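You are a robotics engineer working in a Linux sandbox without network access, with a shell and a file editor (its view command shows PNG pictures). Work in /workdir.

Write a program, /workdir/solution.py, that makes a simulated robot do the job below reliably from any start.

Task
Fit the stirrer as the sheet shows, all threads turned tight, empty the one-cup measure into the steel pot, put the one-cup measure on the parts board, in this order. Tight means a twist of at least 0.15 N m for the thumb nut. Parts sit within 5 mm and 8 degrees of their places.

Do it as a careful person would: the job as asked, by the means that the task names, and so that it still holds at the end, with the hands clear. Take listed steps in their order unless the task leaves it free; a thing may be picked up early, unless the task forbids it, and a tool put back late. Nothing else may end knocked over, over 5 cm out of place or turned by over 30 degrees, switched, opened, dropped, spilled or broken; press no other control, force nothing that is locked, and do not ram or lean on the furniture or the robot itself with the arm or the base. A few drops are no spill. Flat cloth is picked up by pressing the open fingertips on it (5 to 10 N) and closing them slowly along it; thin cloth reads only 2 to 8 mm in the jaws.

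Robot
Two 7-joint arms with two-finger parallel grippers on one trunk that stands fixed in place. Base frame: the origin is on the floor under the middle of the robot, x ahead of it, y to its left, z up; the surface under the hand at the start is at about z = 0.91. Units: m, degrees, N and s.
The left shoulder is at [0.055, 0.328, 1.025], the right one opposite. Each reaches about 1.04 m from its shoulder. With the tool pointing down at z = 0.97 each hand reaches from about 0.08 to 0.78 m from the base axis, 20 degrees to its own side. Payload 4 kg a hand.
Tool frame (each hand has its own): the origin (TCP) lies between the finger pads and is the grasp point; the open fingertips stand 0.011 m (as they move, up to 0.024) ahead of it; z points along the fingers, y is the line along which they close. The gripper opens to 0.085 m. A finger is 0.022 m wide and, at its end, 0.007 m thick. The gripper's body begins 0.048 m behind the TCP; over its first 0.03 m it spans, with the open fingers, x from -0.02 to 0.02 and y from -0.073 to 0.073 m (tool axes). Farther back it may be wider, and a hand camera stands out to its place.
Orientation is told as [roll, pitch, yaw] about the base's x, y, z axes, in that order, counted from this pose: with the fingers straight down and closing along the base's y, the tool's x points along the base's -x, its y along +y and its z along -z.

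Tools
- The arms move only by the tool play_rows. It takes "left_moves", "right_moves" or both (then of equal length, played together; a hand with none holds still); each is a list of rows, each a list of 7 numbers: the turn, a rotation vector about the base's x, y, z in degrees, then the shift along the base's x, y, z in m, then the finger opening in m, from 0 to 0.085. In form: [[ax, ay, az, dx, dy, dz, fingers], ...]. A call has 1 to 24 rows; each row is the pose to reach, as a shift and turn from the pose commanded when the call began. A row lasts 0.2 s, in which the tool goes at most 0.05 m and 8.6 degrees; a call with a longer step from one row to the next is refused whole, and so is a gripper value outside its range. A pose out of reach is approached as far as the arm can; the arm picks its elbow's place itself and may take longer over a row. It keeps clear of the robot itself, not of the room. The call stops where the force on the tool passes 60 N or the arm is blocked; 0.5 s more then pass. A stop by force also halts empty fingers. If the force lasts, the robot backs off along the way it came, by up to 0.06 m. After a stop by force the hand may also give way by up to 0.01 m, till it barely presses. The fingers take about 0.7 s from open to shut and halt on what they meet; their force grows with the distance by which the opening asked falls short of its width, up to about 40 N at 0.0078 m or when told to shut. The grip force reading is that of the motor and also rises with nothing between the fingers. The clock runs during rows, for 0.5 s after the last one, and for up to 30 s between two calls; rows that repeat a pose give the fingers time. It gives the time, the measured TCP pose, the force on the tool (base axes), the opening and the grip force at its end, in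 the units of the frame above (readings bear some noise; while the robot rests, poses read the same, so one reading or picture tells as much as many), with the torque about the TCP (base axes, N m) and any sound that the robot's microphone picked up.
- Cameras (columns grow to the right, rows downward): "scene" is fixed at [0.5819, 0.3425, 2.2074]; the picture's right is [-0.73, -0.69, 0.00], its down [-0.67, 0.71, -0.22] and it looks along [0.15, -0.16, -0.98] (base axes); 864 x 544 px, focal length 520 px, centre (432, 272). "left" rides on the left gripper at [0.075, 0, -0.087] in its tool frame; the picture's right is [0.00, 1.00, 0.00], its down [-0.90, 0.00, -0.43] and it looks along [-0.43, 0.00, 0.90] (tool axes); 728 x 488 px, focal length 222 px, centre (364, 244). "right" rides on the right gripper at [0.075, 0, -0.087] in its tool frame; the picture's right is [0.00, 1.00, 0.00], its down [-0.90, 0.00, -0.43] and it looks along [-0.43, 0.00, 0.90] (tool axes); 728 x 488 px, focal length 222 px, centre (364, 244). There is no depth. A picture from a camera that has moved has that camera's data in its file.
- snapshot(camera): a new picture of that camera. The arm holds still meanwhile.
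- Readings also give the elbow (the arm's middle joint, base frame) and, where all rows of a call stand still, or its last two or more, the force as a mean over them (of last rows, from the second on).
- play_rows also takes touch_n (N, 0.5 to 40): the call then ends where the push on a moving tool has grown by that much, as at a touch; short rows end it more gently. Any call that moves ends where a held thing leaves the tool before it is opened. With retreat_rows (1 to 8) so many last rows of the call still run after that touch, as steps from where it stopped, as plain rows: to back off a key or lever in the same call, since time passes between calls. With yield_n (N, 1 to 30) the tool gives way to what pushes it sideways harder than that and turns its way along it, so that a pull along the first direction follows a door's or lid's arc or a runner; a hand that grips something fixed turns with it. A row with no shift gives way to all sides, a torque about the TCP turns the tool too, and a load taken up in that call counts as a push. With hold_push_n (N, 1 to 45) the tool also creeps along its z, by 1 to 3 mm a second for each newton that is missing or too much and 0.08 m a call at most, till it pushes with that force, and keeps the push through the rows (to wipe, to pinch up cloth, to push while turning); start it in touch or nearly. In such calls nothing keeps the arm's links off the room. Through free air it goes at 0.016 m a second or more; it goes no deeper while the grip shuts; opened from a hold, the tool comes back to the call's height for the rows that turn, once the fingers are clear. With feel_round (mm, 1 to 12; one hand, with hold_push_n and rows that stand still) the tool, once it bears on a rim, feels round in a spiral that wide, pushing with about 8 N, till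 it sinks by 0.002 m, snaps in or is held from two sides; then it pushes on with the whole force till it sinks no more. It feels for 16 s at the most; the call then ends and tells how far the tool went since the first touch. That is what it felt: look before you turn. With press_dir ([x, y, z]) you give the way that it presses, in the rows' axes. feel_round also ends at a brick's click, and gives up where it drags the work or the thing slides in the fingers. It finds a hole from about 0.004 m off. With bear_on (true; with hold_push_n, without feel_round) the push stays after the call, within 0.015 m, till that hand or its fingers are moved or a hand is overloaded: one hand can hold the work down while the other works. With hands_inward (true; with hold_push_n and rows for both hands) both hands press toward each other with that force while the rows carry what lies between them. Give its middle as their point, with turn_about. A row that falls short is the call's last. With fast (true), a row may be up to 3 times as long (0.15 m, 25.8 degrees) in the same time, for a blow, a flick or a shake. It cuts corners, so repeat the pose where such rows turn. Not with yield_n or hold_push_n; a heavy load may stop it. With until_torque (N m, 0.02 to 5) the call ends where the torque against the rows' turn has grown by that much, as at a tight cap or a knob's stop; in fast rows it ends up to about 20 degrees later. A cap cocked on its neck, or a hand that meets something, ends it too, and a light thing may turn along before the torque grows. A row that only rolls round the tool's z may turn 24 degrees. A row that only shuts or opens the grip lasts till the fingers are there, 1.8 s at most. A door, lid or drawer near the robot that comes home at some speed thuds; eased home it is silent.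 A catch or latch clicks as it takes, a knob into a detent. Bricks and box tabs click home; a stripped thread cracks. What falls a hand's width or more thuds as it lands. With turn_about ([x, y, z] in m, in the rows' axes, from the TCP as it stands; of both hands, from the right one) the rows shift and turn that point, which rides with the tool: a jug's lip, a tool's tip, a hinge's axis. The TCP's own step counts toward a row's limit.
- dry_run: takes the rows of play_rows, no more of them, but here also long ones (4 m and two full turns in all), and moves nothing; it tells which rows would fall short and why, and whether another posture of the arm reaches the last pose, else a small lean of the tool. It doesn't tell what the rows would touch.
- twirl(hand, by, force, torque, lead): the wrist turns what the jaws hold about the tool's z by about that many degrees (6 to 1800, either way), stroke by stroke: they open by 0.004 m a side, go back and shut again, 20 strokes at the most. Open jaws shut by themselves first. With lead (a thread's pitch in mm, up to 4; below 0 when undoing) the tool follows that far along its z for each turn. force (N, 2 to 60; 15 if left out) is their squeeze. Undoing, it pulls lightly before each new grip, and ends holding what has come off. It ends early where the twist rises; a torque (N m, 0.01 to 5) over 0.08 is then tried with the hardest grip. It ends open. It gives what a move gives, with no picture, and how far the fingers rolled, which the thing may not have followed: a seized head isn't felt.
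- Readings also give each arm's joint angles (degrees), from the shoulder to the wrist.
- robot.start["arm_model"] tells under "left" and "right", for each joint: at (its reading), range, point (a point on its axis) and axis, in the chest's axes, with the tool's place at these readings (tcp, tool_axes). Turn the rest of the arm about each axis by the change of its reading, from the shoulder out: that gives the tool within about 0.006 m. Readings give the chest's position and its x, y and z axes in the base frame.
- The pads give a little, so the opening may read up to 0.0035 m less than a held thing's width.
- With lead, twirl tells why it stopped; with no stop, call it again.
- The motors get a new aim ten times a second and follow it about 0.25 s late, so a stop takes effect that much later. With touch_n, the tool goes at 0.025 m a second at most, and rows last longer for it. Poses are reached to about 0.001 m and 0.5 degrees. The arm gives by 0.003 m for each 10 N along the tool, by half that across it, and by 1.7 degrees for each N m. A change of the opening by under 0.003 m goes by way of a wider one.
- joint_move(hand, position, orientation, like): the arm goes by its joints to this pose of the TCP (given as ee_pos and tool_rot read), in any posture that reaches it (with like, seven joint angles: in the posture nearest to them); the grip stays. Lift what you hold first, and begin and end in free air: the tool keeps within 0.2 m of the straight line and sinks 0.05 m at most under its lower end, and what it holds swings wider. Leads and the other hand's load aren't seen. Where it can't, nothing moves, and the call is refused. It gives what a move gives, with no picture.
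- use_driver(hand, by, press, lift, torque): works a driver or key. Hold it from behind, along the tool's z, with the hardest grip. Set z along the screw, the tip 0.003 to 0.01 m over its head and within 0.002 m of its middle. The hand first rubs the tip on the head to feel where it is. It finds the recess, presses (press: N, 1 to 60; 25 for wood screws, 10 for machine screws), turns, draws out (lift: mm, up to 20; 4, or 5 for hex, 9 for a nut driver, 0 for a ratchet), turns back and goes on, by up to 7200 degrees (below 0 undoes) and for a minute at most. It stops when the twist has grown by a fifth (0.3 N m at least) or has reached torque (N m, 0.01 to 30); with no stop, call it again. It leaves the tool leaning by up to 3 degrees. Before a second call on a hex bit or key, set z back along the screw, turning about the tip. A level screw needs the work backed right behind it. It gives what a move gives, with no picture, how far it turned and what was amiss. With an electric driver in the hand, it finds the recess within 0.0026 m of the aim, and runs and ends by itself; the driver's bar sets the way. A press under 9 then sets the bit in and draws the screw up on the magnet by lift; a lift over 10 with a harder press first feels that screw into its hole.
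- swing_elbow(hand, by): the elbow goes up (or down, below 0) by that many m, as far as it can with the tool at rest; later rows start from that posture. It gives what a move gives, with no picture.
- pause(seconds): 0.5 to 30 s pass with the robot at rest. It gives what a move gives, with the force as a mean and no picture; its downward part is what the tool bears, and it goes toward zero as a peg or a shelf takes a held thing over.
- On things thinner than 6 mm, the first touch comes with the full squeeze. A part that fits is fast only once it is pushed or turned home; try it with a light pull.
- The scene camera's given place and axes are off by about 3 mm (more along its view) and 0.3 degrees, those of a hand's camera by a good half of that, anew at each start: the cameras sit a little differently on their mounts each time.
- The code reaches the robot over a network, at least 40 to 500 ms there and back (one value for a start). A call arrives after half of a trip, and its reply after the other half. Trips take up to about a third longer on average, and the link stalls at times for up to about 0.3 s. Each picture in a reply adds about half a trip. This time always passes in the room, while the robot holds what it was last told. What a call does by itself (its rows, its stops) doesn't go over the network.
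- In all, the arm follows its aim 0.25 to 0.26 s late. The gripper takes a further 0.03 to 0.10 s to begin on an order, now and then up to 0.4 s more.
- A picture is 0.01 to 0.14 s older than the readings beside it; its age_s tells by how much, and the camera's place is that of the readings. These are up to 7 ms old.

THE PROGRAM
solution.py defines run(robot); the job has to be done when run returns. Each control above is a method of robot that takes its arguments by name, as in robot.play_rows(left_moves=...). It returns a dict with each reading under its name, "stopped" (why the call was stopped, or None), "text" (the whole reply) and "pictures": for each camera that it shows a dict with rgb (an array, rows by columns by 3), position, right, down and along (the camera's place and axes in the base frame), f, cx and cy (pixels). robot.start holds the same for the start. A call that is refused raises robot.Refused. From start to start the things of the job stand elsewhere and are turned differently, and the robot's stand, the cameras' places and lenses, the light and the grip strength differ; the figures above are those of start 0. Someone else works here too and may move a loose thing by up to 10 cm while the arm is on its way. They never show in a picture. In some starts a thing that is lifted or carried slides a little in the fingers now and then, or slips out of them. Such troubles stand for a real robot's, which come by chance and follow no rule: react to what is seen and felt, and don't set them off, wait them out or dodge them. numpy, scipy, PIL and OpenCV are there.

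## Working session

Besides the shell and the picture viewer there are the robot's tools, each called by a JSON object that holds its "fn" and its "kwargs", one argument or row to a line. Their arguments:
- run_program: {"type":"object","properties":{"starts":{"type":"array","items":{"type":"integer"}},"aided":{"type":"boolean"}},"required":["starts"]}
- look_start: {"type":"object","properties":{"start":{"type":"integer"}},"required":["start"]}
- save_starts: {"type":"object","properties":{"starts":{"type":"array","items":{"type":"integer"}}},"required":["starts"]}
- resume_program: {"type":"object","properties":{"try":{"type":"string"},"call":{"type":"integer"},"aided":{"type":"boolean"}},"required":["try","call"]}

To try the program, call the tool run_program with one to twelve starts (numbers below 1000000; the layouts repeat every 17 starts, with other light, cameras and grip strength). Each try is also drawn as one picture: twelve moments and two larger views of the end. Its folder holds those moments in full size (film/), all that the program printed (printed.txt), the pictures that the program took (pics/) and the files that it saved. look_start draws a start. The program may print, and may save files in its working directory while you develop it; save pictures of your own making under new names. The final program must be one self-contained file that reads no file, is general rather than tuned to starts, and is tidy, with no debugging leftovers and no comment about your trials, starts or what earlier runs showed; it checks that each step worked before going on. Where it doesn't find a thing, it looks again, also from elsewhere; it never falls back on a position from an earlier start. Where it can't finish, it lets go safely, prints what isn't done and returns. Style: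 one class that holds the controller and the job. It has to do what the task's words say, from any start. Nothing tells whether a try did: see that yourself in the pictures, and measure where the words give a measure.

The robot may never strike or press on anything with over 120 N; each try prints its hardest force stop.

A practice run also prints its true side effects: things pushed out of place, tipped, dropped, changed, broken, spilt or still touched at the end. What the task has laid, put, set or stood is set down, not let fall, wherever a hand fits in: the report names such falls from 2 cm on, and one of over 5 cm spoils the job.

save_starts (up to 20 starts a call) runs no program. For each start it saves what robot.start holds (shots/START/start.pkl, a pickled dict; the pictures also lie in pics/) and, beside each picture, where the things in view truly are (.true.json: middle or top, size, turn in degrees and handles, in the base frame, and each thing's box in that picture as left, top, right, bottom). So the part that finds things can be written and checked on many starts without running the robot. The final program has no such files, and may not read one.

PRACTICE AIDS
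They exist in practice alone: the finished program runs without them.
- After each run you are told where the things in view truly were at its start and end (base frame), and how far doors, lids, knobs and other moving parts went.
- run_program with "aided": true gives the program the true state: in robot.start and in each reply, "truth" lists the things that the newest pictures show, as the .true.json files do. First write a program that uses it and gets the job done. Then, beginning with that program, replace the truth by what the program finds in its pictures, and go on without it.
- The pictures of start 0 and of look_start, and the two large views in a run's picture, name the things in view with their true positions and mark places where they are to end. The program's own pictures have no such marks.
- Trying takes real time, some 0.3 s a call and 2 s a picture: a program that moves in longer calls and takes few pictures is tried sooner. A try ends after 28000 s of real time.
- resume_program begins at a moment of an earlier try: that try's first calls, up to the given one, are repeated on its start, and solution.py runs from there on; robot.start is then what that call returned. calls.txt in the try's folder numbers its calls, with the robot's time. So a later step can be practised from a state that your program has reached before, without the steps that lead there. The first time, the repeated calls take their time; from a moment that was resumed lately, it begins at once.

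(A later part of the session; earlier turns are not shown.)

```bash
cd /workdir/runs/008_start0; cut -c1-400 log.txt
```

```text
  #1 play l t 138.6 [0.7906, 0.1143, 1.0963] [0.0, 35.1, 161.8] F [1.1, -1.5, 2.7] T [0.07, 0.01, -0.03] w 0.0233 40.0 q [14, 40, -5, 50, 3, 55, 1]
  #2 pic p001_cr5
TRUE crank arm [0.781, 0.134, 1.082] -63.0 10 [1.054, 1.11]
TRUE stirring paddle [0.768, 0.156, 1.007] -63.0 0 [0.933, 1.081]
  #3 play l t 140.9 [0.7902, 0.1152, 1.0943] [0.1, 35.1, 161.8] F [-0.4, -0.5, 0.2] T [0.08, -0.02, 0.03] w 0.0496 0.1 q [14, 40, -5, 50, 3, 55, 1]
  #4 play l t 142.1 [0.7905, 0.1152, 1.1228] [0.1, 35.0, 161.8] F [0.7, -0.6, -0.9] T [-0.02, -0.02, 0.02] w 0.0496 0.1 q [14, 40, -5, 44, 3, 61, 1]
  #5 play l t 144.1 [0.7477, 0.1505, 1.1277] [0.1, 35.3, -179.6] F [0.2, -0.5, 0.4] T [-0.01, -0.02, 0.01] w 0.085 0.1 q [22, 32, 5, 58, 10, 57, -22]
  #6 pic p002_stud
TRUE crank arm [0.782, 0.133, 1.08] -64.0 16 [1.049, 1.111]
TRUE stirring paddle [0.767, 0.156, 1.007] -63.0 0 [0.933, 1.081]
  #7 play l t 146.1 [0.7716, 0.1526, 1.1598] [0.0, 34.7, 179.9] F [0.4, 0.0, -0.5] T [0.04, -0.01, 0.02] w 0.085 0.1 q [20, 37, 4, 43, 8, 67, -18]
  #8 play l t 150.5 [0.4718, -0.2285, 1.1499] [-0.2, 34.9, 130.2] F [-0.3, -0.3, -0.2] T [-0.01, 0.0, -0.01] w 0.085 0.0 q [49, 30, -12, 59, 12, 58, -11]
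  #9 play l t 152.8 [0.4565, -0.2134, 0.9786] [-0.1, 35.4, 129.7] F [-0.2, 0.4, -0.5] T [0.04, 0.0, -0.01] w 0.085 0.0 q [50, 32, -8, 88, 16, 26, -18]
  #10 pic p003_n0
  #11 play l t 155.1 [0.4704, -0.2243, 0.9462] [0.3, 34.9, 129.9] F [0.1, -0.6, 0.1] T [0.01, 0.02, -0.01] w 0.0455 0.0 q [50, 36, -7, 86, 16, 24, -17]
  #12 play l t 156.5 [0.4674, -0.2245, 0.9468] [0.3, 35.0, 130.4] F [0.3, -0.4, -0.5] T [-0.01, 0.03, 0.02] w 0.0455 0.0 q [51, 36, -7, 86, 16, 24, -18]
  #13 play l t 157.9 [0.4679, -0.225, 0.9453] [-0.3, 34.9, 130.1] F [0.0, 0.0, -0.6] T [0.0, -0.03, 0.0] w 0.0455 0.1 q [51, 36, -6, 86, 17, 24, -19]
  #14 play l t 159.2 [0.4679, -0.225, 0.9456] [-0.3, 34.9, 129.6] F [0.0, 0.2, 0.4] T [-0.02, 0.0, 0.02] w 0.0455 0.1 q [51, 36, -6, 86, 17, 24, -18]
  #15 pic p004_n1
  #16 play l t 161.5 [0.4683, -0.2245, 0.9464] [0.0, 35.0, 129.7] F [-0.4, -0.1, 1.7] T [-0.01, -0.02, -0.02] w 0.0259 39.7 q [50, 36, -7, 86, 17, 24, -18]
  #17 pic p005_n2
TRUE thumb nut [0.471, -0.228, 0.926] -92.0 0 [0.918, 0.934]
  #18 play l t 164.8 [0.4713, -0.2251, 1.1459] [0.1, 34.9, 129.7] F [0.4, 0.7, 0.3] T [0.01, 0.0, -0.04] w 0.0259 39.3 q [48, 29, -12, 60, 12, 57, -10]
  #19 play l t 169.0 [0.765, 0.1515, 1.1499] [-0.2, 35.0, -169.7] F [1.3, -0.5, -0.6] T [0.03, -0.01, 0.02] w 0.0259 40.1 q [25, 38, 9, 43, 12, 68, -31]
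  #20 play l t 170.5 [0.7657, 0.1494, 1.1151] [0.4, 35.2, -169.9] F [-0.8, -1.1, 0.2] T [0.01, 0.02, -0.03] w 0.0259 40.5 q [25, 37, 9, 51, 12, 61, -33]
  #21 play l t 171.9 [0.7658, 0.1506, 1.1163] [-0.1, 34.9, -170.2] F [-0.6, 0.7, 0.1] T [0.0, -0.01, 0.01] w 0.0259 40.2 q [25, 38, 9, 50, 12, 62, -32]
  #22 pic p006_n3
TRUE thumb nut [0.77, 0.151, 1.096] -32.0 0 [1.088, 1.104]
TRUE crank arm [0.782, 0.133, 1.08] -64.0 16 [1.049, 1.111]
TRUE stirring paddle [0.767, 0.156, 1.007] -63.0 0 [0.933, 1.081]
  #23 play l t 175.9 [0.7634, 0.1509, 1.11] [-0.1, 34.9, -170.2] F [-0.8, -1.6, 1.4] T [-0.03, 0.01, 0.01] w 0.0259 39.8 q [26, 37, 9, 52, 12, 60, -33] stopped in row 12 TOUCH
  #24 pic p007_n4
TRUE thumb nut [0.767, 0.152, 1.089] -32.0 0 [1.081, 1.097]
TRUE crank arm [0.782, 0.132, 1.08] -64.0 16 [1.049, 1.111]
TRUE stirring paddle [0.767, 0.156, 1.007] -63.0 0 [0.933, 1.081]
  #25 play l t 179.2 [0.7635, 0.1518, 1.1097] [0.1, 35.3, -170.2] F [-0.8, -0.1, 5.0] T [0.03, -0.01, -0.04] w 0.0259 40.1 q [26, 37, 9, 53, 13, 60, -33]
  #26 pic p008_n5
TRUE thumb nut [0.768, 0.153, 1.089] -32.0 0 [1.081, 1.097]
TRUE crank arm [0.781, 0.132, 1.08] -65.0 16 [1.048, 1.111]
TRUE stirring paddle [0.767, 0.156, 1.007] -63.0 0 [0.933, 1.081]
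  #27 play l t 182.5 [0.7669, 0.157, 1.1098] [-0.6, 34.9, 129.8] F [-0.3, 0.4, 3.4] T [0.04, 0.04, 0.01] w 0.0259 40.0 q [-5, 44, -24, 43, -6, 68, 42]
  #28 pic p009_n6
TRUE thumb nut [0.77, 0.154, 1.089] -92.0 0 [1.081, 1.097]
TRUE crank arm [0.781, 0.132, 1.08] -65.0 16 [1.048, 1.111]
TRUE stirring paddle [0.768, 0.156, 1.007] -63.0 0 [0.933, 1.081]
  #29 play l t 184.6 [0.7668, 0.1572, 1.1061] [-0.5, 34.9, 129.8] F [0.3, -0.4, -0.8] T [0.01, 0.01, -0.03] w 0.0334 0.0 q [-5, 44, -24, 44, -6, 68, 42] heard: thud
  #30 play l t 187.2 [0.7635, 0.151, 1.1069] [-0.4, 35.0, -170.1] F [1.2, 0.2, 0.1] T [-0.04, 0.01, 0.01] w 0.0334 0.1 q [26, 37, 10, 53, 13, 60, -33]
  #31 play l t 188.8 [0.7642, 0.1513, 1.1071] [-0.3, 35.0, -170.1] F [-0.4, 0.1, 0.6] T [-0.01, -0.01, 0.0] w 0.0 29.8 q [26, 37, 10, 52, 12, 60, -33]
  #32 play l t 190.4 [0.7641, 0.1549, 1.1071] [-0.5, 35.0, 175.2] F [0.3, 1.0, 0.7] T [0.0, 0.0, 0.01] w 0.0 32.2 q [18, 34, 2, 58, 8, 54, -15] stopped in row 4 the held thing left the tool; the commanded pose is now the measured one
  #33 pic p010_n7
TRUE thumb nut [0.839, 0.143, 0.941] -147.0 0 [0.933, 0.949]
TRUE crank arm [0.782, 0.129, 1.08] -65.0 16 [1.049, 1.111]
TRUE stirring paddle [0.769, 0.153, 1.007] -64.0 0 [0.933, 1.081]
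  #34 play l t 192.7 [0.7638, 0.153, 1.1069] [-0.5, 34.9, 175.2] F [0.6, -0.5, -0.1] T [0.0, -0.03, -0.04] w 0.0339 0.0 q [18, 34, 2, 58, 8, 54, -15]
  #35 play l t 195.4 [0.7646, 0.1484, 1.1062] [-0.2, 35.1, -135.6] F [-0.4, 0.4, -0.6] T [0.0, 0.0, -0.03] w 0.0339 0.2 q [28, 62, 22, 2, 12, 102, -60] left hand out of reach, approached as far as the arm can: row 7 (row 7: joint 4 at its end (1 is at the shoulder); short by 0.002 m and 3.0 degrees)
  #36 play l t 197.0 [0.7643, 0.1482, 1.1072] [-0.2, 35.1, -135.7] F [0.2, -0.6, 1.3] T [0.01, 0.04, 0.0] w 0.0002 30.4 q [28, 62, 22, 2, 12, 102, -60]
  #37 play l t 200.0 [0.7633, 0.1547, 1.107] [-0.3, 35.1, 164.3] F [0.4, -0.4, 2.7] T [0.0, -0.04, -0.01] w 0.0002 29.8 q [12, 34, -4, 59, 2, 52, 1]
  #38 pic p011_n7
TRUE thumb nut [0.839, 0.143, 0.941] -147.0 0 [0.933, 0.949]
TRUE crank arm [0.782, 0.129, 1.08] -65.0 15 [1.049, 1.111]
TRUE stirring paddle [0.769, 0.153, 1.007] -64.0 0 [0.933, 1.081]
  #39 play l t 202.3 [0.7631, 0.1548, 1.1058] [-0.3, 35.1, 164.3] F [0.3, -0.5, -0.1] T [0.04, -0.02, 0.01] w 0.0338 0.1 q [12, 34, -4, 59, 2, 52, 1]
  #40 play l t 205.2 [0.7635, 0.1481, 1.1072] [-0.2, 35.0, -135.5] F [1.0, -0.6, 0.5] T [-0.04, 0.01, -0.01] w 0.0338 0.1 q [28, 61, 23, 3, 12, 102, -60]
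  #41 play l t 206.8 [0.7633, 0.1481, 1.1067] [-0.3, 35.0, -135.6] F [0.1, -1.2, 0.2] T [-0.01, -0.01, 0.01] w 0.0001 32.2 q [29, 61, 23, 3, 12, 102, -60]
  #42 play l t 209.7 [0.7642, 0.1539, 1.1075] [-0.4, 34.8, 164.0] F [-0.5, -0.5, -1.4] T [0.02, 0.02, 0.01] w 0.0001 32.2 q [12, 34, -4, 58, 2, 53, 1]
  #43 pic p012_n7
TRUE thumb nut [0.839, 0.143, 0.941] -147.0 0 [0.933, 0.949]
TRUE crank arm [0.783, 0.129, 1.08] -65.0 15 [1.049, 1.11]
TRUE stirring paddle [0.77, 0.154, 1.007] -64.0 0 [0.933, 1.081]
```

```bash
cd /workdir; ls; ls dev runs runs/008*; cat dev/core.py; cat dev/harness.py; cat dev/mk.sh
```

```text
dev
pics
runs
shots
solution.py
start0
dev:
ba.py
cal0.npy
cal2.npy
cal3.npy
core.py
dv.py
e1.py
e2.py
e3.py
e4.py
e5.py
e6.py
e7.py
gcal.py
grip.npy
harness.py
k1.py
k2.py
lib.py
mk.sh
t1.py
v.py

runs:
002_start0
003_start0
004_start0
004_start2
004_start3
005_start0
006_start0
007_start0
008_start0

runs/008_start0:
calls.txt
film
film.png
log.txt
p001_cr5.pkl
p002_stud.pkl
p003_n0.pkl
p004_n1.pkl
p005_n2.pkl
p006_n3.pkl
p007_n4.pkl
p008_n5.pkl
p009_n6.pkl
p010_n7.pkl
p011_n7.pkl
p012_n7.pkl
pics
printed.txt
solution.py
import cv2
import numpy as np
from scipy.ndimage import map_coordinates
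from scipy.spatial.transform import Rotation

UP = np.array([0.0, 0.0, 1.0])
FINGERS_DOWN = np.diag([-1.0, 1.0, -1.0])
OPEN = 0.085

# A hand camera in its tool frame: place, and columns right, down, along.
MOUNT_AT = np.array([0.075, 0.0, -0.0874])
MOUNT_AXES = np.array([[0.0, -0.90276, -0.43016], [1.0, 0.0, 0.0], [0.0, -0.43016, 0.90276]])
# Edges of the open gripper as its camera sees them (tool frame, mm; one half, the other is mirrored).
GRIPPER_EDGES = 1e-3 * np.array([
    [11.05, -47.88, 6.81, 11.08, -42.20, 6.70], [8.99, -40.66, 6.21, -9.02, -42.66, 10.54],
    [-11.04, -42.75, 8.31, -11.01, -42.63, -25.04], [19.38, -29.13, -49.72, 19.37, -19.97, -60.38],
    [17.40, -13.04, -53.12, 17.37, -7.29, -53.11], [16.91, -6.22, -53.03, 16.96, -1.75, -54.27],
    [13.47, -68.55, -67.46, 13.43, -71.66, -43.46], [19.60, -26.61, -70.00, 19.94, -36.78, -58.01],
    [6.21, -67.10, -32.76, 6.20, -61.87, -30.83]])


def vec(*values):
    return np.array(values, float)


def turn(rotvec):
    return Rotation.from_rotvec(rotvec, degrees=True).as_matrix()


def turn_of(matrix):
    return Rotation.from_matrix(matrix).as_rotvec(degrees=True)


def yaw(angle):
    return turn([0.0, 0.0, angle])


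def heading(angle):
    return yaw(angle)[:, 0]


def bearing(v):
    return float(np.degrees(np.arctan2(v[1], v[0])))


def wrap(angle, period=360.0):
    return (angle + period / 2) % period - period / 2


def lean(azimuth, tilt):
    """Tool axes with the fingers leaning by tilt toward azimuth and the camera on top."""
    return yaw(azimuth) @ turn([0.0, -tilt, 0.0]) @ yaw(180.0) @ FINGERS_DOWN


class Core:
    def __init__(self, robot):
        self.robot = robot
        self.now = robot.start
        self.grip = {"left": OPEN, "right": OPEN}
        self.mount = {hand: (MOUNT_AT, MOUNT_AXES) for hand in self.grip}

    # ---- arms

    def call(self, name, **args):
        reply = getattr(self.robot, name)(**args)
        if "left_ee_pos" in reply:
            self.now = reply
        return reply

    def pose(self, hand="left"):
        axes = Rotation.from_euler("xyz", self.now[hand + "_tool_rot"], degrees=True).as_matrix() @ FINGERS_DOWN
        return vec(*self.now[hand + "_ee_pos"]), axes

    def rows(self, steps, hand="left", **options):
        rows = [[*map(float, t), *map(float, s), float(self.grip[hand])] for t, s in steps]
        return self.call("play_rows", **{hand + "_moves": rows}, **options)

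    def move(self, place=None, axes=None, hand="left", step=0.035, swing=7.0, rest=0, **options):
        start, begin = self.pose(hand)
        shift = np.zeros(3) if place is None else place - start
        spin = np.zeros(3) if axes is None else turn_of(axes @ begin.T)
        n = int(np.ceil(max(np.linalg.norm(shift) / step, np.linalg.norm(spin) / swing, 1)))
        speed = np.ones(n) if n < 3 else np.r_[0.35, 0.7, np.ones(n - 2), 0.7, 0.35]
        parts, done = list(np.cumsum(speed) / speed.sum()) + [1.0] * rest, 0.0
        while parts:
            some, parts = parts[:24], parts[24:]
            reply = self.rows([(spin * (k - done), shift * (k - done)) for k in some], hand, **options)
            done = some[-1]
            if reply["stopped"]:
                break
        return reply["stopped"]

    def settle(self, place, axes, hand="left", within=0.0005, **options):
        self.move(place, axes, hand, rest=1, **options)
        for _ in range(3):
            here, now = self.pose(hand)
            if np.linalg.norm(here - place) < within and np.linalg.norm(turn_of(axes @ now.T)) < 0.4:
                break
            self.move(place, axes, hand, rest=1)

    def fingers(self, opening, hand="left"):
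        self.grip[hand] = opening
        self.rows([(np.zeros(3), np.zeros(3))], hand)
        return self.now[hand + "_gripper_width"]

    # ---- pictures

    def view(self, picture, camera):
        axes = Rotation.from_matrix(np.stack([picture["right"], picture["down"], picture["along"]], 1)).as_matrix()
        view = {"at": np.array(picture["position"], float), "axes": axes, "f": picture["f"],
                "centre": vec(picture["cx"], picture["cy"]), "rgb": np.asarray(picture["rgb"], np.float32)[..., :3]}
        view["free"] = np.ones(view["rgb"].shape[:2], np.uint8)
        if camera in self.mount:
            tool = Rotation.from_matrix(axes @ MOUNT_AXES.T).as_matrix()
            tcp = view["at"] - tool @ MOUNT_AT
            view.update(tcp=tcp, tool=tool, at=tcp + tool @ self.mount[camera][0], axes=tool @ self.mount[camera][1])
        return view

    def look(self, camera="left"):
        return self.view(self.call("snapshot", camera=camera)["pictures"][camera], camera)

    @staticmethod
    def project(view, points):
        local = (points - view["at"]) @ view["axes"]
        return local[..., :2] / np.maximum(local[..., 2:], 1e-3) * view["f"] + view["centre"] - 0.5

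    @staticmethod
    def ring(radius, z=0.0, x=0.0, n=36, span=(0.0, 360.0)):
        """Points and counter-clockwise tangents of a level circle, as rows of six."""
        a = np.radians(np.linspace(*span, n, endpoint=False) + (span[1] - span[0]) / n / 2)
        return np.c_[x + radius * np.cos(a), radius * np.sin(a), z + 0 * a, -np.sin(a), np.cos(a), 0 * a]

    @staticmethod
    def line(a, b, n=10):
        a, b = vec(*a), vec(*b)
        return np.c_[np.linspace(a, b, n), np.tile((b - a) / np.linalg.norm(b - a), (n, 1))]

    @staticmethod
    def placed(edges, place, axes):
        return np.c_[edges[:, :3] @ axes.T + place, edges[:, 3:] @ axes.T]

    def edges_near(self, view, image, edges, sign, reach):
        """For each model point, the strongest step of the image across its edge within reach pixels."""
        at = self.project(view, edges[:, :3])
        along = self.project(view, edges[:, :3] + 1e-4 * edges[:, 3:]) - at
        along /= np.linalg.norm(along, axis=1, keepdims=True) + 1e-12
        normal = np.c_[-along[:, 1], along[:, 0]]
        s = np.arange(-reach - 1.0, reach + 1.01, 0.25)
        grid = (at[:, None] + s[:, None] * normal[:, None]).astype(np.float32)
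        profile = sum(cv2.remap(image, grid + (k * along[:, None]).astype(np.float32), None, cv2.INTER_CUBIC,
                                borderMode=cv2.BORDER_REPLICATE) for k in (-1, 0, 1)) / 3
        rise = profile[:, 6:] - profile[:, :-6]
        if rise.ndim == 3:
            rise = np.linalg.norm(rise, axis=2) / np.sqrt(rise.shape[2])
        else:
            rise = np.where(np.reshape(sign, (-1, 1)) == 0, abs(rise), rise * np.reshape(sign, (-1, 1)))
        k, i = rise[:, 1:-1].argmax(1) + 1, np.arange(len(at))
        a, b, c = rise[i, k - 1], rise[i, k], rise[i, k + 1]
        offset = s[k + 3] + 0.25 * np.clip(0.5 * (a - c) / np.minimum(a - 2 * b + c, -1e-9), -1, 1)
        free = cv2.remap(view["free"], at[None].astype(np.float32), None, cv2.INTER_NEAREST)[0] > 0
        return at + offset[:, None] * normal, normal, np.where((b >= a) & (b >= c) & (b > 0), b, 0.0), free

    def fit(self, views, model, start, spread, sign=0, channel=None, reaches=(5, 3, 2, 1.5), strong=12.0):
        """Moves the model's parameters till its edges lie on those of the pictures.

        Gives the parameters and the share of the model's visible points that met an edge."""
        start, spread = np.array(start, float), np.array(spread, float)
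        images = [view["rgb"] if channel is None else channel(view["rgb"]) for view in views]
        x = np.zeros(len(start) + 1)
        for reach in reaches:
            found = [self.edges_near(view, image, model(start + x[1:] * spread, view), sign, reach)
                     for view, image in zip(views, images)]
            target, normal, strength, free = (np.concatenate(part) for part in zip(*found))
            swell = np.tile(np.broadcast_to(sign, len(found[0][0])), len(views))

            def miss(x):
                at = np.concatenate([self.project(view, model(start + x[1:] * spread, view)[:, :3]) for view in views])
                return ((at - target) * normal).sum(1) + 0.2 * x[0] * swell

            for _ in range(4):
                r = miss(x)
                slope = np.stack([miss(x + 1e-3 * e) - r for e in np.eye(len(x))], 1) / 1e-3
                weight = free * np.clip(strength / strong, 0, 1) ** 2 / (1 + (r / (0.25 * reach)) ** 2) / 0.5 ** 2
                x = x - np.linalg.solve(slope.T * weight @ slope + np.eye(len(x)), slope.T * weight @ r + x)
        met = free & (abs(miss(x)) < 0.8) & (strength > strong / 3)
        return start + x[1:] * spread, met.sum() / max(free.sum(), 0.3 * len(free))

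    @staticmethod
    def grey(rgb):
        return rgb.mean(2)

    def calibrate(self, view, hand="left"):
        """Finds how the camera sits on its mount from the outline of the open gripper."""
        half = np.concatenate([self.line(e[:3], e[3:]) for e in GRIPPER_EDGES])
        edges = np.r_[half, half * [1, -1, 1, -1, 1, -1]]
        nominal = dict(view, at=MOUNT_AT, axes=MOUNT_AXES, free=np.ones_like(view["free"]))

        def model(x, _):
            return self.placed(edges, MOUNT_AT - turn(x[3:]).T @ (MOUNT_AT + x[:3]), turn(x[3:]).T)

        x, share = self.fit([nominal], model, np.zeros(6), [0.002] * 3 + [0.15] * 3, -1, self.grey, (12, 8, 4, 2, 1.5), 25.0)
        if share > 0.6:
            self.mount[hand] = (MOUNT_AT + x[:3], turn(x[3:]) @ MOUNT_AXES)
        return x,share

import pickle, json
from scipy.spatial.transform import Rotation as _R
np.set_printoptions(precision=4,suppress=True,linewidth=200)
class Dev(Core):
    def __init__(s,robot):
        s.f=open('log.txt','w'); s.n=0; s.T={}; s.k=0
        st=robot.start
        super().__init__(robot); s.upd(st)
        for h in s.grip:
            if st[h+'_finger_force']>5: s.grip[h]=0.0
    def upd(s,o):
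        for t in o.get('truth',[]):
            s.T[t['name']+('_top' if 'top' in t else '')]=t
    def log(s,*a): print(*a,file=s.f,flush=True)
    def call(s,name,**k):
        o=super().call(name,**k); s.upd(o); s.n+=1
        h='right' if ('right_moves' in k and 'left_moves' not in k) or k.get('hand')=='right' else 'left'
        if name not in('snapshot','dry_run'):
            extra=[l for l in o['text'].split('\n') if not l.startswith(('left_','right_','chest','t:','left joints','right joints'))]
            s.log('  #%d'%s.n,name[:4],h[0],'t',o['t'],o[h+'_ee_pos'],o[h+'_tool_rot'],'F',o[h+'_ft_force'],'T',o[h+'_wrist_torque'],'w',o[h+'_gripper_width'],o[h+'_finger_force'],'q',[round(q) for q in o[h+'_joint angles']],*[e.replace("(left hand): ","").replace("the force on the tool changed by as much as was asked; the commanded pose now lies on the row's line, as far along as the tool got","TOUCH") for e in extra])
        else: s.lastpic=o
        return o
    def look(s,camera='left',name=None):
        v=super().look(camera); o=s.lastpic; s.k+=1; name='p%03d'%s.k+('_'+name if name else '')
        d={k:x for k,x in {**s.now,**o}.items() if k!='pictures'}; d['pic']=o['pictures'][camera]; d['camera']=camera; d['mount']=s.mount; d['grip']=dict(s.grip)
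        pickle.dump(d,open(name+'.pkl','wb')); s.log('  #%d'%s.n,'pic',name); return v
    def tr(s,*names):
        for n in names:
            t=s.T[n]; s.log('TRUE',n,t['centre'],t['yaw'],t['tilt'],t['foot_top_z'])
    def c(s,n,z=None):
        p=vec(*s.T[n]['centre'])
        if z is not None: p[2]=z
        return p
    def jm(s,h,p,R,like):
        return s.call('joint_move',hand=h,position=list(map(float,p)),orientation=list(map(float,_R.from_matrix(R@FINGERS_DOWN).as_euler('xyz',degrees=True))),like=list(map(float,like)))
    def down(s,d,f=4,step=0.001,**k):
        n=int(np.ceil(d/step))
        while n>0:
            m=min(n,24); o=s.rows([(np.zeros(3),-UP*step*(i+1)) for i in range(m)],touch_n=f,**k); n-=m
            if o['stopped']: return True
        return False
    def push(s,f,n=8,**k): return s.rows([(np.zeros(3),np.zeros(3))]*n,hold_push_n=f,press_dir=[0,0,-1],**k)
    def arc(s,centre,by,rate=8.0,dz=0.0,**k):
        p=s.pose()[0]; n=int(np.ceil(abs(by)/rate))
        return s.rows([(UP*by*i/n, centre+yaw(by*i/n)@(p-centre)-p+UP*dz*i/n) for i in range(1,n+1)],**k)
#!/bin/bash
cat /workdir/dev/core.py /workdir/dev/harness.py /workdir/dev/$1 > /workdir/solution.py
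```

```bash
cd /workdir; cat dev/e6.py; echo ------; cat dev/e7.py; echo -----; cat dev/dv.py; echo ----; cat dev/v.py; echo; cat dev/k2.py
```

```text
def run(robot):
    s=Dev(robot); SH=vec(.055,.328,1.025)
    pot=vec(.77,.15,0); R=lean(26,45)
    s.push(10,2,feel_round=3); s.look(name='br5'); s.tr('stirrer bridge','stirring paddle')
    s.push(10); s.look(name='br5'); s.tr('stirrer bridge','stirring paddle')
    s.fingers(0.06); s.move(pot+1.12*UP,R); s.fingers(OPEN); s.calibrate(s.look(name='cal'));  s.tr('stirrer bridge','stirring paddle')
    s.move(pot+1.09*UP-.02*heading(26),R); s.look(name='shaft')
    s.move(pot+1.16*UP,R)
    R=lean(-40,35); knob=s.c('crank arm',0) if 'crank arm' in s.T else vec(.458,-.146,0)
    s.move(knob+1.15*UP,R); s.move(knob+1.0*UP-.02*heading(-40),R); s.look(name='cr0')
    for i in range(2):
        c=s.c('crank arm',0); y=s.T['crank arm']['yaw']; knob=c+.022*heading(y); a=y+45; R=lean(a,35)
        s.move(knob+.98*UP-.03*heading(a),R); s.look(name='cr0')
    s.grip['left']=0.05; s.settle(knob+.958*UP,R); s.look(name='cr1'); s.fingers(0.0); s.look(name='cr2'); s.tr('crank arm')
    s.move(knob+1.15*UP,R); R=lean(-63+45,35); k=pot+.045*heading(-63); s.move(k+1.15*UP,R); s.settle(k+1.128*UP,R); s.look(name='cr3'); s.tr('crank arm','stirring paddle')
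    s.down(0.04,3); s.look(name='cr4'); s.tr('crank arm','stirring paddle')
------
def run(robot):
    s=Dev(robot); SH=vec(.055,.328,1.025)
    pot=vec(.7697,.1515,0)
    s.push(6); s.look(name='cr5'); s.tr('crank arm','stirring paddle')
    s.fingers(0.05); s.move(s.pose()[0]+.03*UP); s.grip['left']=OPEN
    R=lean(0,35); s.move(pot+1.125*UP-.02*heading(0),R); s.look(name='stud'); s.tr('crank arm','stirring paddle')
    s.move(pot+1.16*UP,R)
    R=lean(-50,35); c=vec(.471,-.228,0)
    s.move(c+1.15*UP,R); s.move(c+.98*UP-.02*heading(-50),R); s.look(name='n0'); c=s.c('thumb nut',0)
    s.grip['left']=0.045; s.settle(c+.946*UP-.004*heading(-50),R); s.look(name='n1'); s.fingers(0.0); s.look(name='n2'); s.tr('thumb nut')
    s.move(s.pose()[0]+.2*UP,R); R=lean(10,35); k=pot-.004*heading(10); s.move(k+1.15*UP,R); s.settle(k+1.116*UP,R); s.look(name='n3'); s.tr('thumb nut','crank arm','stirring paddle')
    s.down(0.02,3); s.look(name='n4'); s.tr('thumb nut','crank arm','stirring paddle')
    s.push(5); s.look(name='n5'); s.tr('thumb nut','crank arm','stirring paddle')
    s.arc(pot,-60,hold_push_n=4,press_dir=[0,0,-1]); s.look(name='n6'); s.tr('thumb nut','crank arm','stirring paddle')
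    for i in range(3):
        s.fingers(0.034); s.arc(pot,60); s.fingers(0.0); s.arc(pot,-60); s.look(name='n7'); s.tr('thumb nut','crank arm','stirring paddle')
-----
import pickle,glob,types,json
from core import *
np.set_printoptions(precision=4,suppress=True,linewidth=200)
def mk(): return Core(types.SimpleNamespace(start={}))
def ld(c,f,cam='left'):
    d=pickle.load(open('/workdir/runs/'+f+('' if f.endswith('pkl') else '.pkl'),'rb')); v=c.view(d['pic'],d.get('camera',cam)); v['d']=d; return v
def draw(c,v,E,sc=4,pad=15,box=None,gamma=0.8):
    uv=c.project(v,E[:,:3]); x0,y0=np.maximum(uv.min(0)-pad,0).astype(int); x1,y1=(uv.max(0)+pad).astype(int)
    if box: x0,y0,x1,y1=box
    im=cv2.resize((255*(v['rgb'][y0:y1,x0:x1,::-1]/255)**gamma).astype(np.uint8),None,fx=sc,fy=sc,interpolation=cv2.INTER_CUBIC)
    for u in uv: cv2.circle(im,tuple(np.round((u-[x0,y0]+.5)*sc-.5).astype(int)),1,(0,255,0),-1)
    return im
def tile(ims,cols,out='/tmp/a.png'):
    H=max(i.shape[0] for i in ims);W=max(i.shape[1] for i in ims)
    M=np.zeros((H*((len(ims)+cols-1)//cols),W*cols,3),np.uint8)
    for j,i in enumerate(ims): M[j//cols*H:j//cols*H+i.shape[0],j%cols*W:j%cols*W+i.shape[1]]=i
    cv2.imwrite(out,M)
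----
import glob,sys,pickle,numpy as np,cv2
# usage: v.py out scale cols  file[:x0,y0,x1,y1] ...
out,sc,cols=sys.argv[1],float(sys.argv[2]),int(sys.argv[3]); ims=[]
for a in sys.argv[4:]:
    f,*c=a.split(':'); f=sorted(glob.glob(f))[-1]
    im=pickle.load(open(f,'rb'))['pic']['rgb'][:,:,::-1] if f.endswith('pkl') else cv2.imread(f)
    if c:
        x0,y0,x1,y1=map(int,c[0].split(',')); im=im[y0:y1,x0:x1]
        if len(c)>1: im=im[::-1,::-1]
    im=cv2.resize(np.ascontiguousarray(im),None,fx=sc,fy=sc,interpolation=cv2.INTER_CUBIC if sc>1 else cv2.INTER_AREA)
    cv2.putText(im,f.split('/')[-1][:-4],(3,12),0,0.45,(0,0,255),1); ims.append(im)
H=max(i.shape[0] for i in ims);W=max(i.shape[1] for i in ims)
M=np.zeros((H*((len(ims)+cols-1)//cols),W*cols,3),np.uint8)
for j,i in enumerate(ims): M[j//cols*H:j//cols*H+i.shape[0],j%cols*W:j%cols*W+i.shape[1]]=i
cv2.imwrite(out,M)

from dv import *
SH=vec(.055,.328,1.025)
def posture(p,R,sh=SH):
    w=p-0.3095*R[:,2]; d=w-sh; D=np.linalg.norm(d); a,b=.421,.3145
    if D>a+b: return D,0,0
    el=np.arcsin(d[2]/D)-np.arccos((b*b+D*D-a*a)/(2*b*D)); az=bearing(d)
    z=yaw(-az)@R[:,2]
    return D,np.degrees(el-np.arctan2(z[2],z[0])),np.degrees(np.arcsin(z[1]))
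if __name__=='__main__':
  for i in range(17):
    T={t['name']:t for t in json.load(open(f'../shots/{i}/pics/000_scene.true.json'))['things'] if 'centre' in t}
    g=lambda n,z:vec(*T[n]['centre'][:2],z)
    pot=g('steel pot',1.08)-0.096*heading(-64)
    s=f'{i:2d} pot {pot[:2].round(2)}'
    for t in(40,50):
        s+=' |br%d %.3f %3.0f %3.0f'%(t,*posture(g('stirrer bridge',.955),lean(T['stirrer bridge']['yaw'],t)))+' / %.3f %3.0f %3.0f'%posture(pot+.03*UP,lean(26,t))
    for n,z in(('stirring paddle',1.03),('crank arm',.965),('thumb nut',.945),('milk thermometer',1.05)):
        p=g(n,z); s+=' |%s %.2f %3.0f'%(n[:5],*posture(p,lean(bearing(p-SH),40))[:2])
    p=pot+.08*heading(26)+.11*UP; s+=' |th %.3f'%posture(p,lean(bearing(p-SH),40))[0]+' %.3f'%posture(p,lean(bearing(p-SH),50))[0]
    print(s)
```

```bash
cd /workdir; cat runs/008_start0/log.txt | cut -c1-260 | head -40; python3 dev/v.py /tmp/a.png 1.0 2 runs/007_start0/p*cr3.pkl runs/007_start0/p*cr4.pkl runs/008_start0/p001* runs/008_start0/p002*
```

```text
  #1 play l t 138.6 [0.7906, 0.1143, 1.0963] [0.0, 35.1, 161.8] F [1.1, -1.5, 2.7] T [0.07, 0.01, -0.03] w 0.0233 40.0 q [14, 40, -5, 50, 3, 55, 1]
  #2 pic p001_cr5
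TRUE crank arm [0.781, 0.134, 1.082] -63.0 10 [1.054, 1.11]
TRUE stirring paddle [0.768, 0.156, 1.007] -63.0 0 [0.933, 1.081]
  #3 play l t 140.9 [0.7902, 0.1152, 1.0943] [0.1, 35.1, 161.8] F [-0.4, -0.5, 0.2] T [0.08, -0.02, 0.03] w 0.0496 0.1 q [14, 40, -5, 50, 3, 55, 1]
  #4 play l t 142.1 [0.7905, 0.1152, 1.1228] [0.1, 35.0, 161.8] F [0.7, -0.6, -0.9] T [-0.02, -0.02, 0.02] w 0.0496 0.1 q [14, 40, -5, 44, 3, 61, 1]
  #5 play l t 144.1 [0.7477, 0.1505, 1.1277] [0.1, 35.3, -179.6] F [0.2, -0.5, 0.4] T [-0.01, -0.02, 0.01] w 0.085 0.1 q [22, 32, 5, 58, 10, 57, -22]
  #6 pic p002_stud
TRUE crank arm [0.782, 0.133, 1.08] -64.0 16 [1.049, 1.111]
TRUE stirring paddle [0.767, 0.156, 1.007] -63.0 0 [0.933, 1.081]
  #7 play l t 146.1 [0.7716, 0.1526, 1.1598] [0.0, 34.7, 179.9] F [0.4, 0.0, -0.5] T [0.04, -0.01, 0.02] w 0.085 0.1 q [20, 37, 4, 43, 8, 67, -18]
  #8 play l t 150.5 [0.4718, -0.2285, 1.1499] [-0.2, 34.9, 130.2] F [-0.3, -0.3, -0.2] T [-0.01, 0.0, -0.01] w 0.085 0.0 q [49, 30, -12, 59, 12, 58, -11]
  #9 play l t 152.8 [0.4565, -0.2134, 0.9786] [-0.1, 35.4, 129.7] F [-0.2, 0.4, -0.5] T [0.04, 0.0, -0.01] w 0.085 0.0 q [50, 32, -8, 88, 16, 26, -18]
  #10 pic p003_n0
  #11 play l t 155.1 [0.4704, -0.2243, 0.9462] [0.3, 34.9, 129.9] F [0.1, -0.6, 0.1] T [0.01, 0.02, -0.01] w 0.0455 0.0 q [50, 36, -7, 86, 16, 24, -17]
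  #12 play l t 156.5 [0.4674, -0.2245, 0.9468] [0.3, 35.0, 130.4] F [0.3, -0.4, -0.5] T [-0.01, 0.03, 0.02] w 0.0455 0.0 q [51, 36, -7, 86, 16, 24, -18]
  #13 play l t 157.9 [0.4679, -0.225, 0.9453] [-0.3, 34.9, 130.1] F [0.0, 0.0, -0.6] T [0.0, -0.03, 0.0] w 0.0455 0.1 q [51, 36, -6, 86, 17, 24, -19]
  #14 play l t 159.2 [0.4679, -0.225, 0.9456] [-0.3, 34.9, 129.6] F [0.0, 0.2, 0.4] T [-0.02, 0.0, 0.02] w 0.0455 0.1 q [51, 36, -6, 86, 17, 24, -18]
  #15 pic p004_n1
  #16 play l t 161.5 [0.4683, -0.2245, 0.9464] [0.0, 35.0, 129.7] F [-0.4, -0.1, 1.7] T [-0.01, -0.02, -0.02] w 0.0259 39.7 q [50, 36, -7, 86, 17, 24, -18]
  #17 pic p005_n2
TRUE thumb nut [0.471, -0.228, 0.926] -92.0 0 [0.918, 0.934]
  #18 play l t 164.8 [0.4713, -0.2251, 1.1459] [0.1, 34.9, 129.7] F [0.4, 0.7, 0.3] T [0.01, 0.0, -0.04] w 0.0259 39.3 q [48, 29, -12, 60, 12, 57, -10]
  #19 play l t 169.0 [0.765, 0.1515, 1.1499] [-0.2, 35.0, -169.7] F [1.3, -0.5, -0.6] T [0.03, -0.01, 0.02] w 0.0259 40.1 q [25, 38, 9, 43, 12, 68, -31]
  #20 play l t 170.5 [0.7657, 0.1494, 1.1151] [0.4, 35.2, -169.9] F [-0.8, -1.1, 0.2] T [0.01, 0.02, -0.03] w 0.0259 40.5 q [25, 37, 9, 51, 12, 61, -33]
  #21 play l t 171.9 [0.7658, 0.1506, 1.1163] [-0.1, 34.9, -170.2] F [-0.6, 0.7, 0.1] T [0.0, -0.01, 0.01] w 0.0259 40.2 q [25, 38, 9, 50, 12, 62, -32]
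  #22 pic p006_n3
TRUE thumb nut [0.77, 0.151, 1.096] -32.0 0 [1.088, 1.104]
TRUE crank arm [0.782, 0.133, 1.08] -64.0 16 [1.049, 1.111]
TRUE stirring paddle [0.767, 0.156, 1.007] -63.0 0 [0.933, 1.081]
  #23 play l t 175.9 [0.7634, 0.1509, 1.11] [-0.1, 34.9, -170.2] F [-0.8, -1.6, 1.4] T [-0.03, 0.01, 0.01] w 0.0259 39.8 q [26, 37, 9, 52, 12, 60, -33] stopped in row 12 TOUCH
  #24 pic p007_n4
TRUE thumb nut [0.767, 0.152, 1.089] -32.0 0 [1.081, 1.097]
TRUE crank arm [0.782, 0.132, 1.08] -64.0 16 [1.049, 1.111]
TRUE stirring paddle [0.767, 0.156, 1.007] -63.0 0 [0.933, 1.081]
  #25 play l t 179.2 [0.7635, 0.1518, 1.1097] [0.1, 35.3, -170.2] F [-0.8, -0.1, 5.0] T [0.03, -0.01, -0.04] w 0.0259 40.1 q [26, 37, 9, 53, 13, 60, -33]
  #26 pic p008_n5
TRUE thumb nut [0.768, 0.153, 1.089] -32.0 0 [1.081, 1.097]
TRUE crank arm [0.781, 0.132, 1.08] -65.0 16 [1.048, 1.111]
TRUE stirring paddle [0.767, 0.156, 1.007] -63.0 0 [0.933, 1.081]
```

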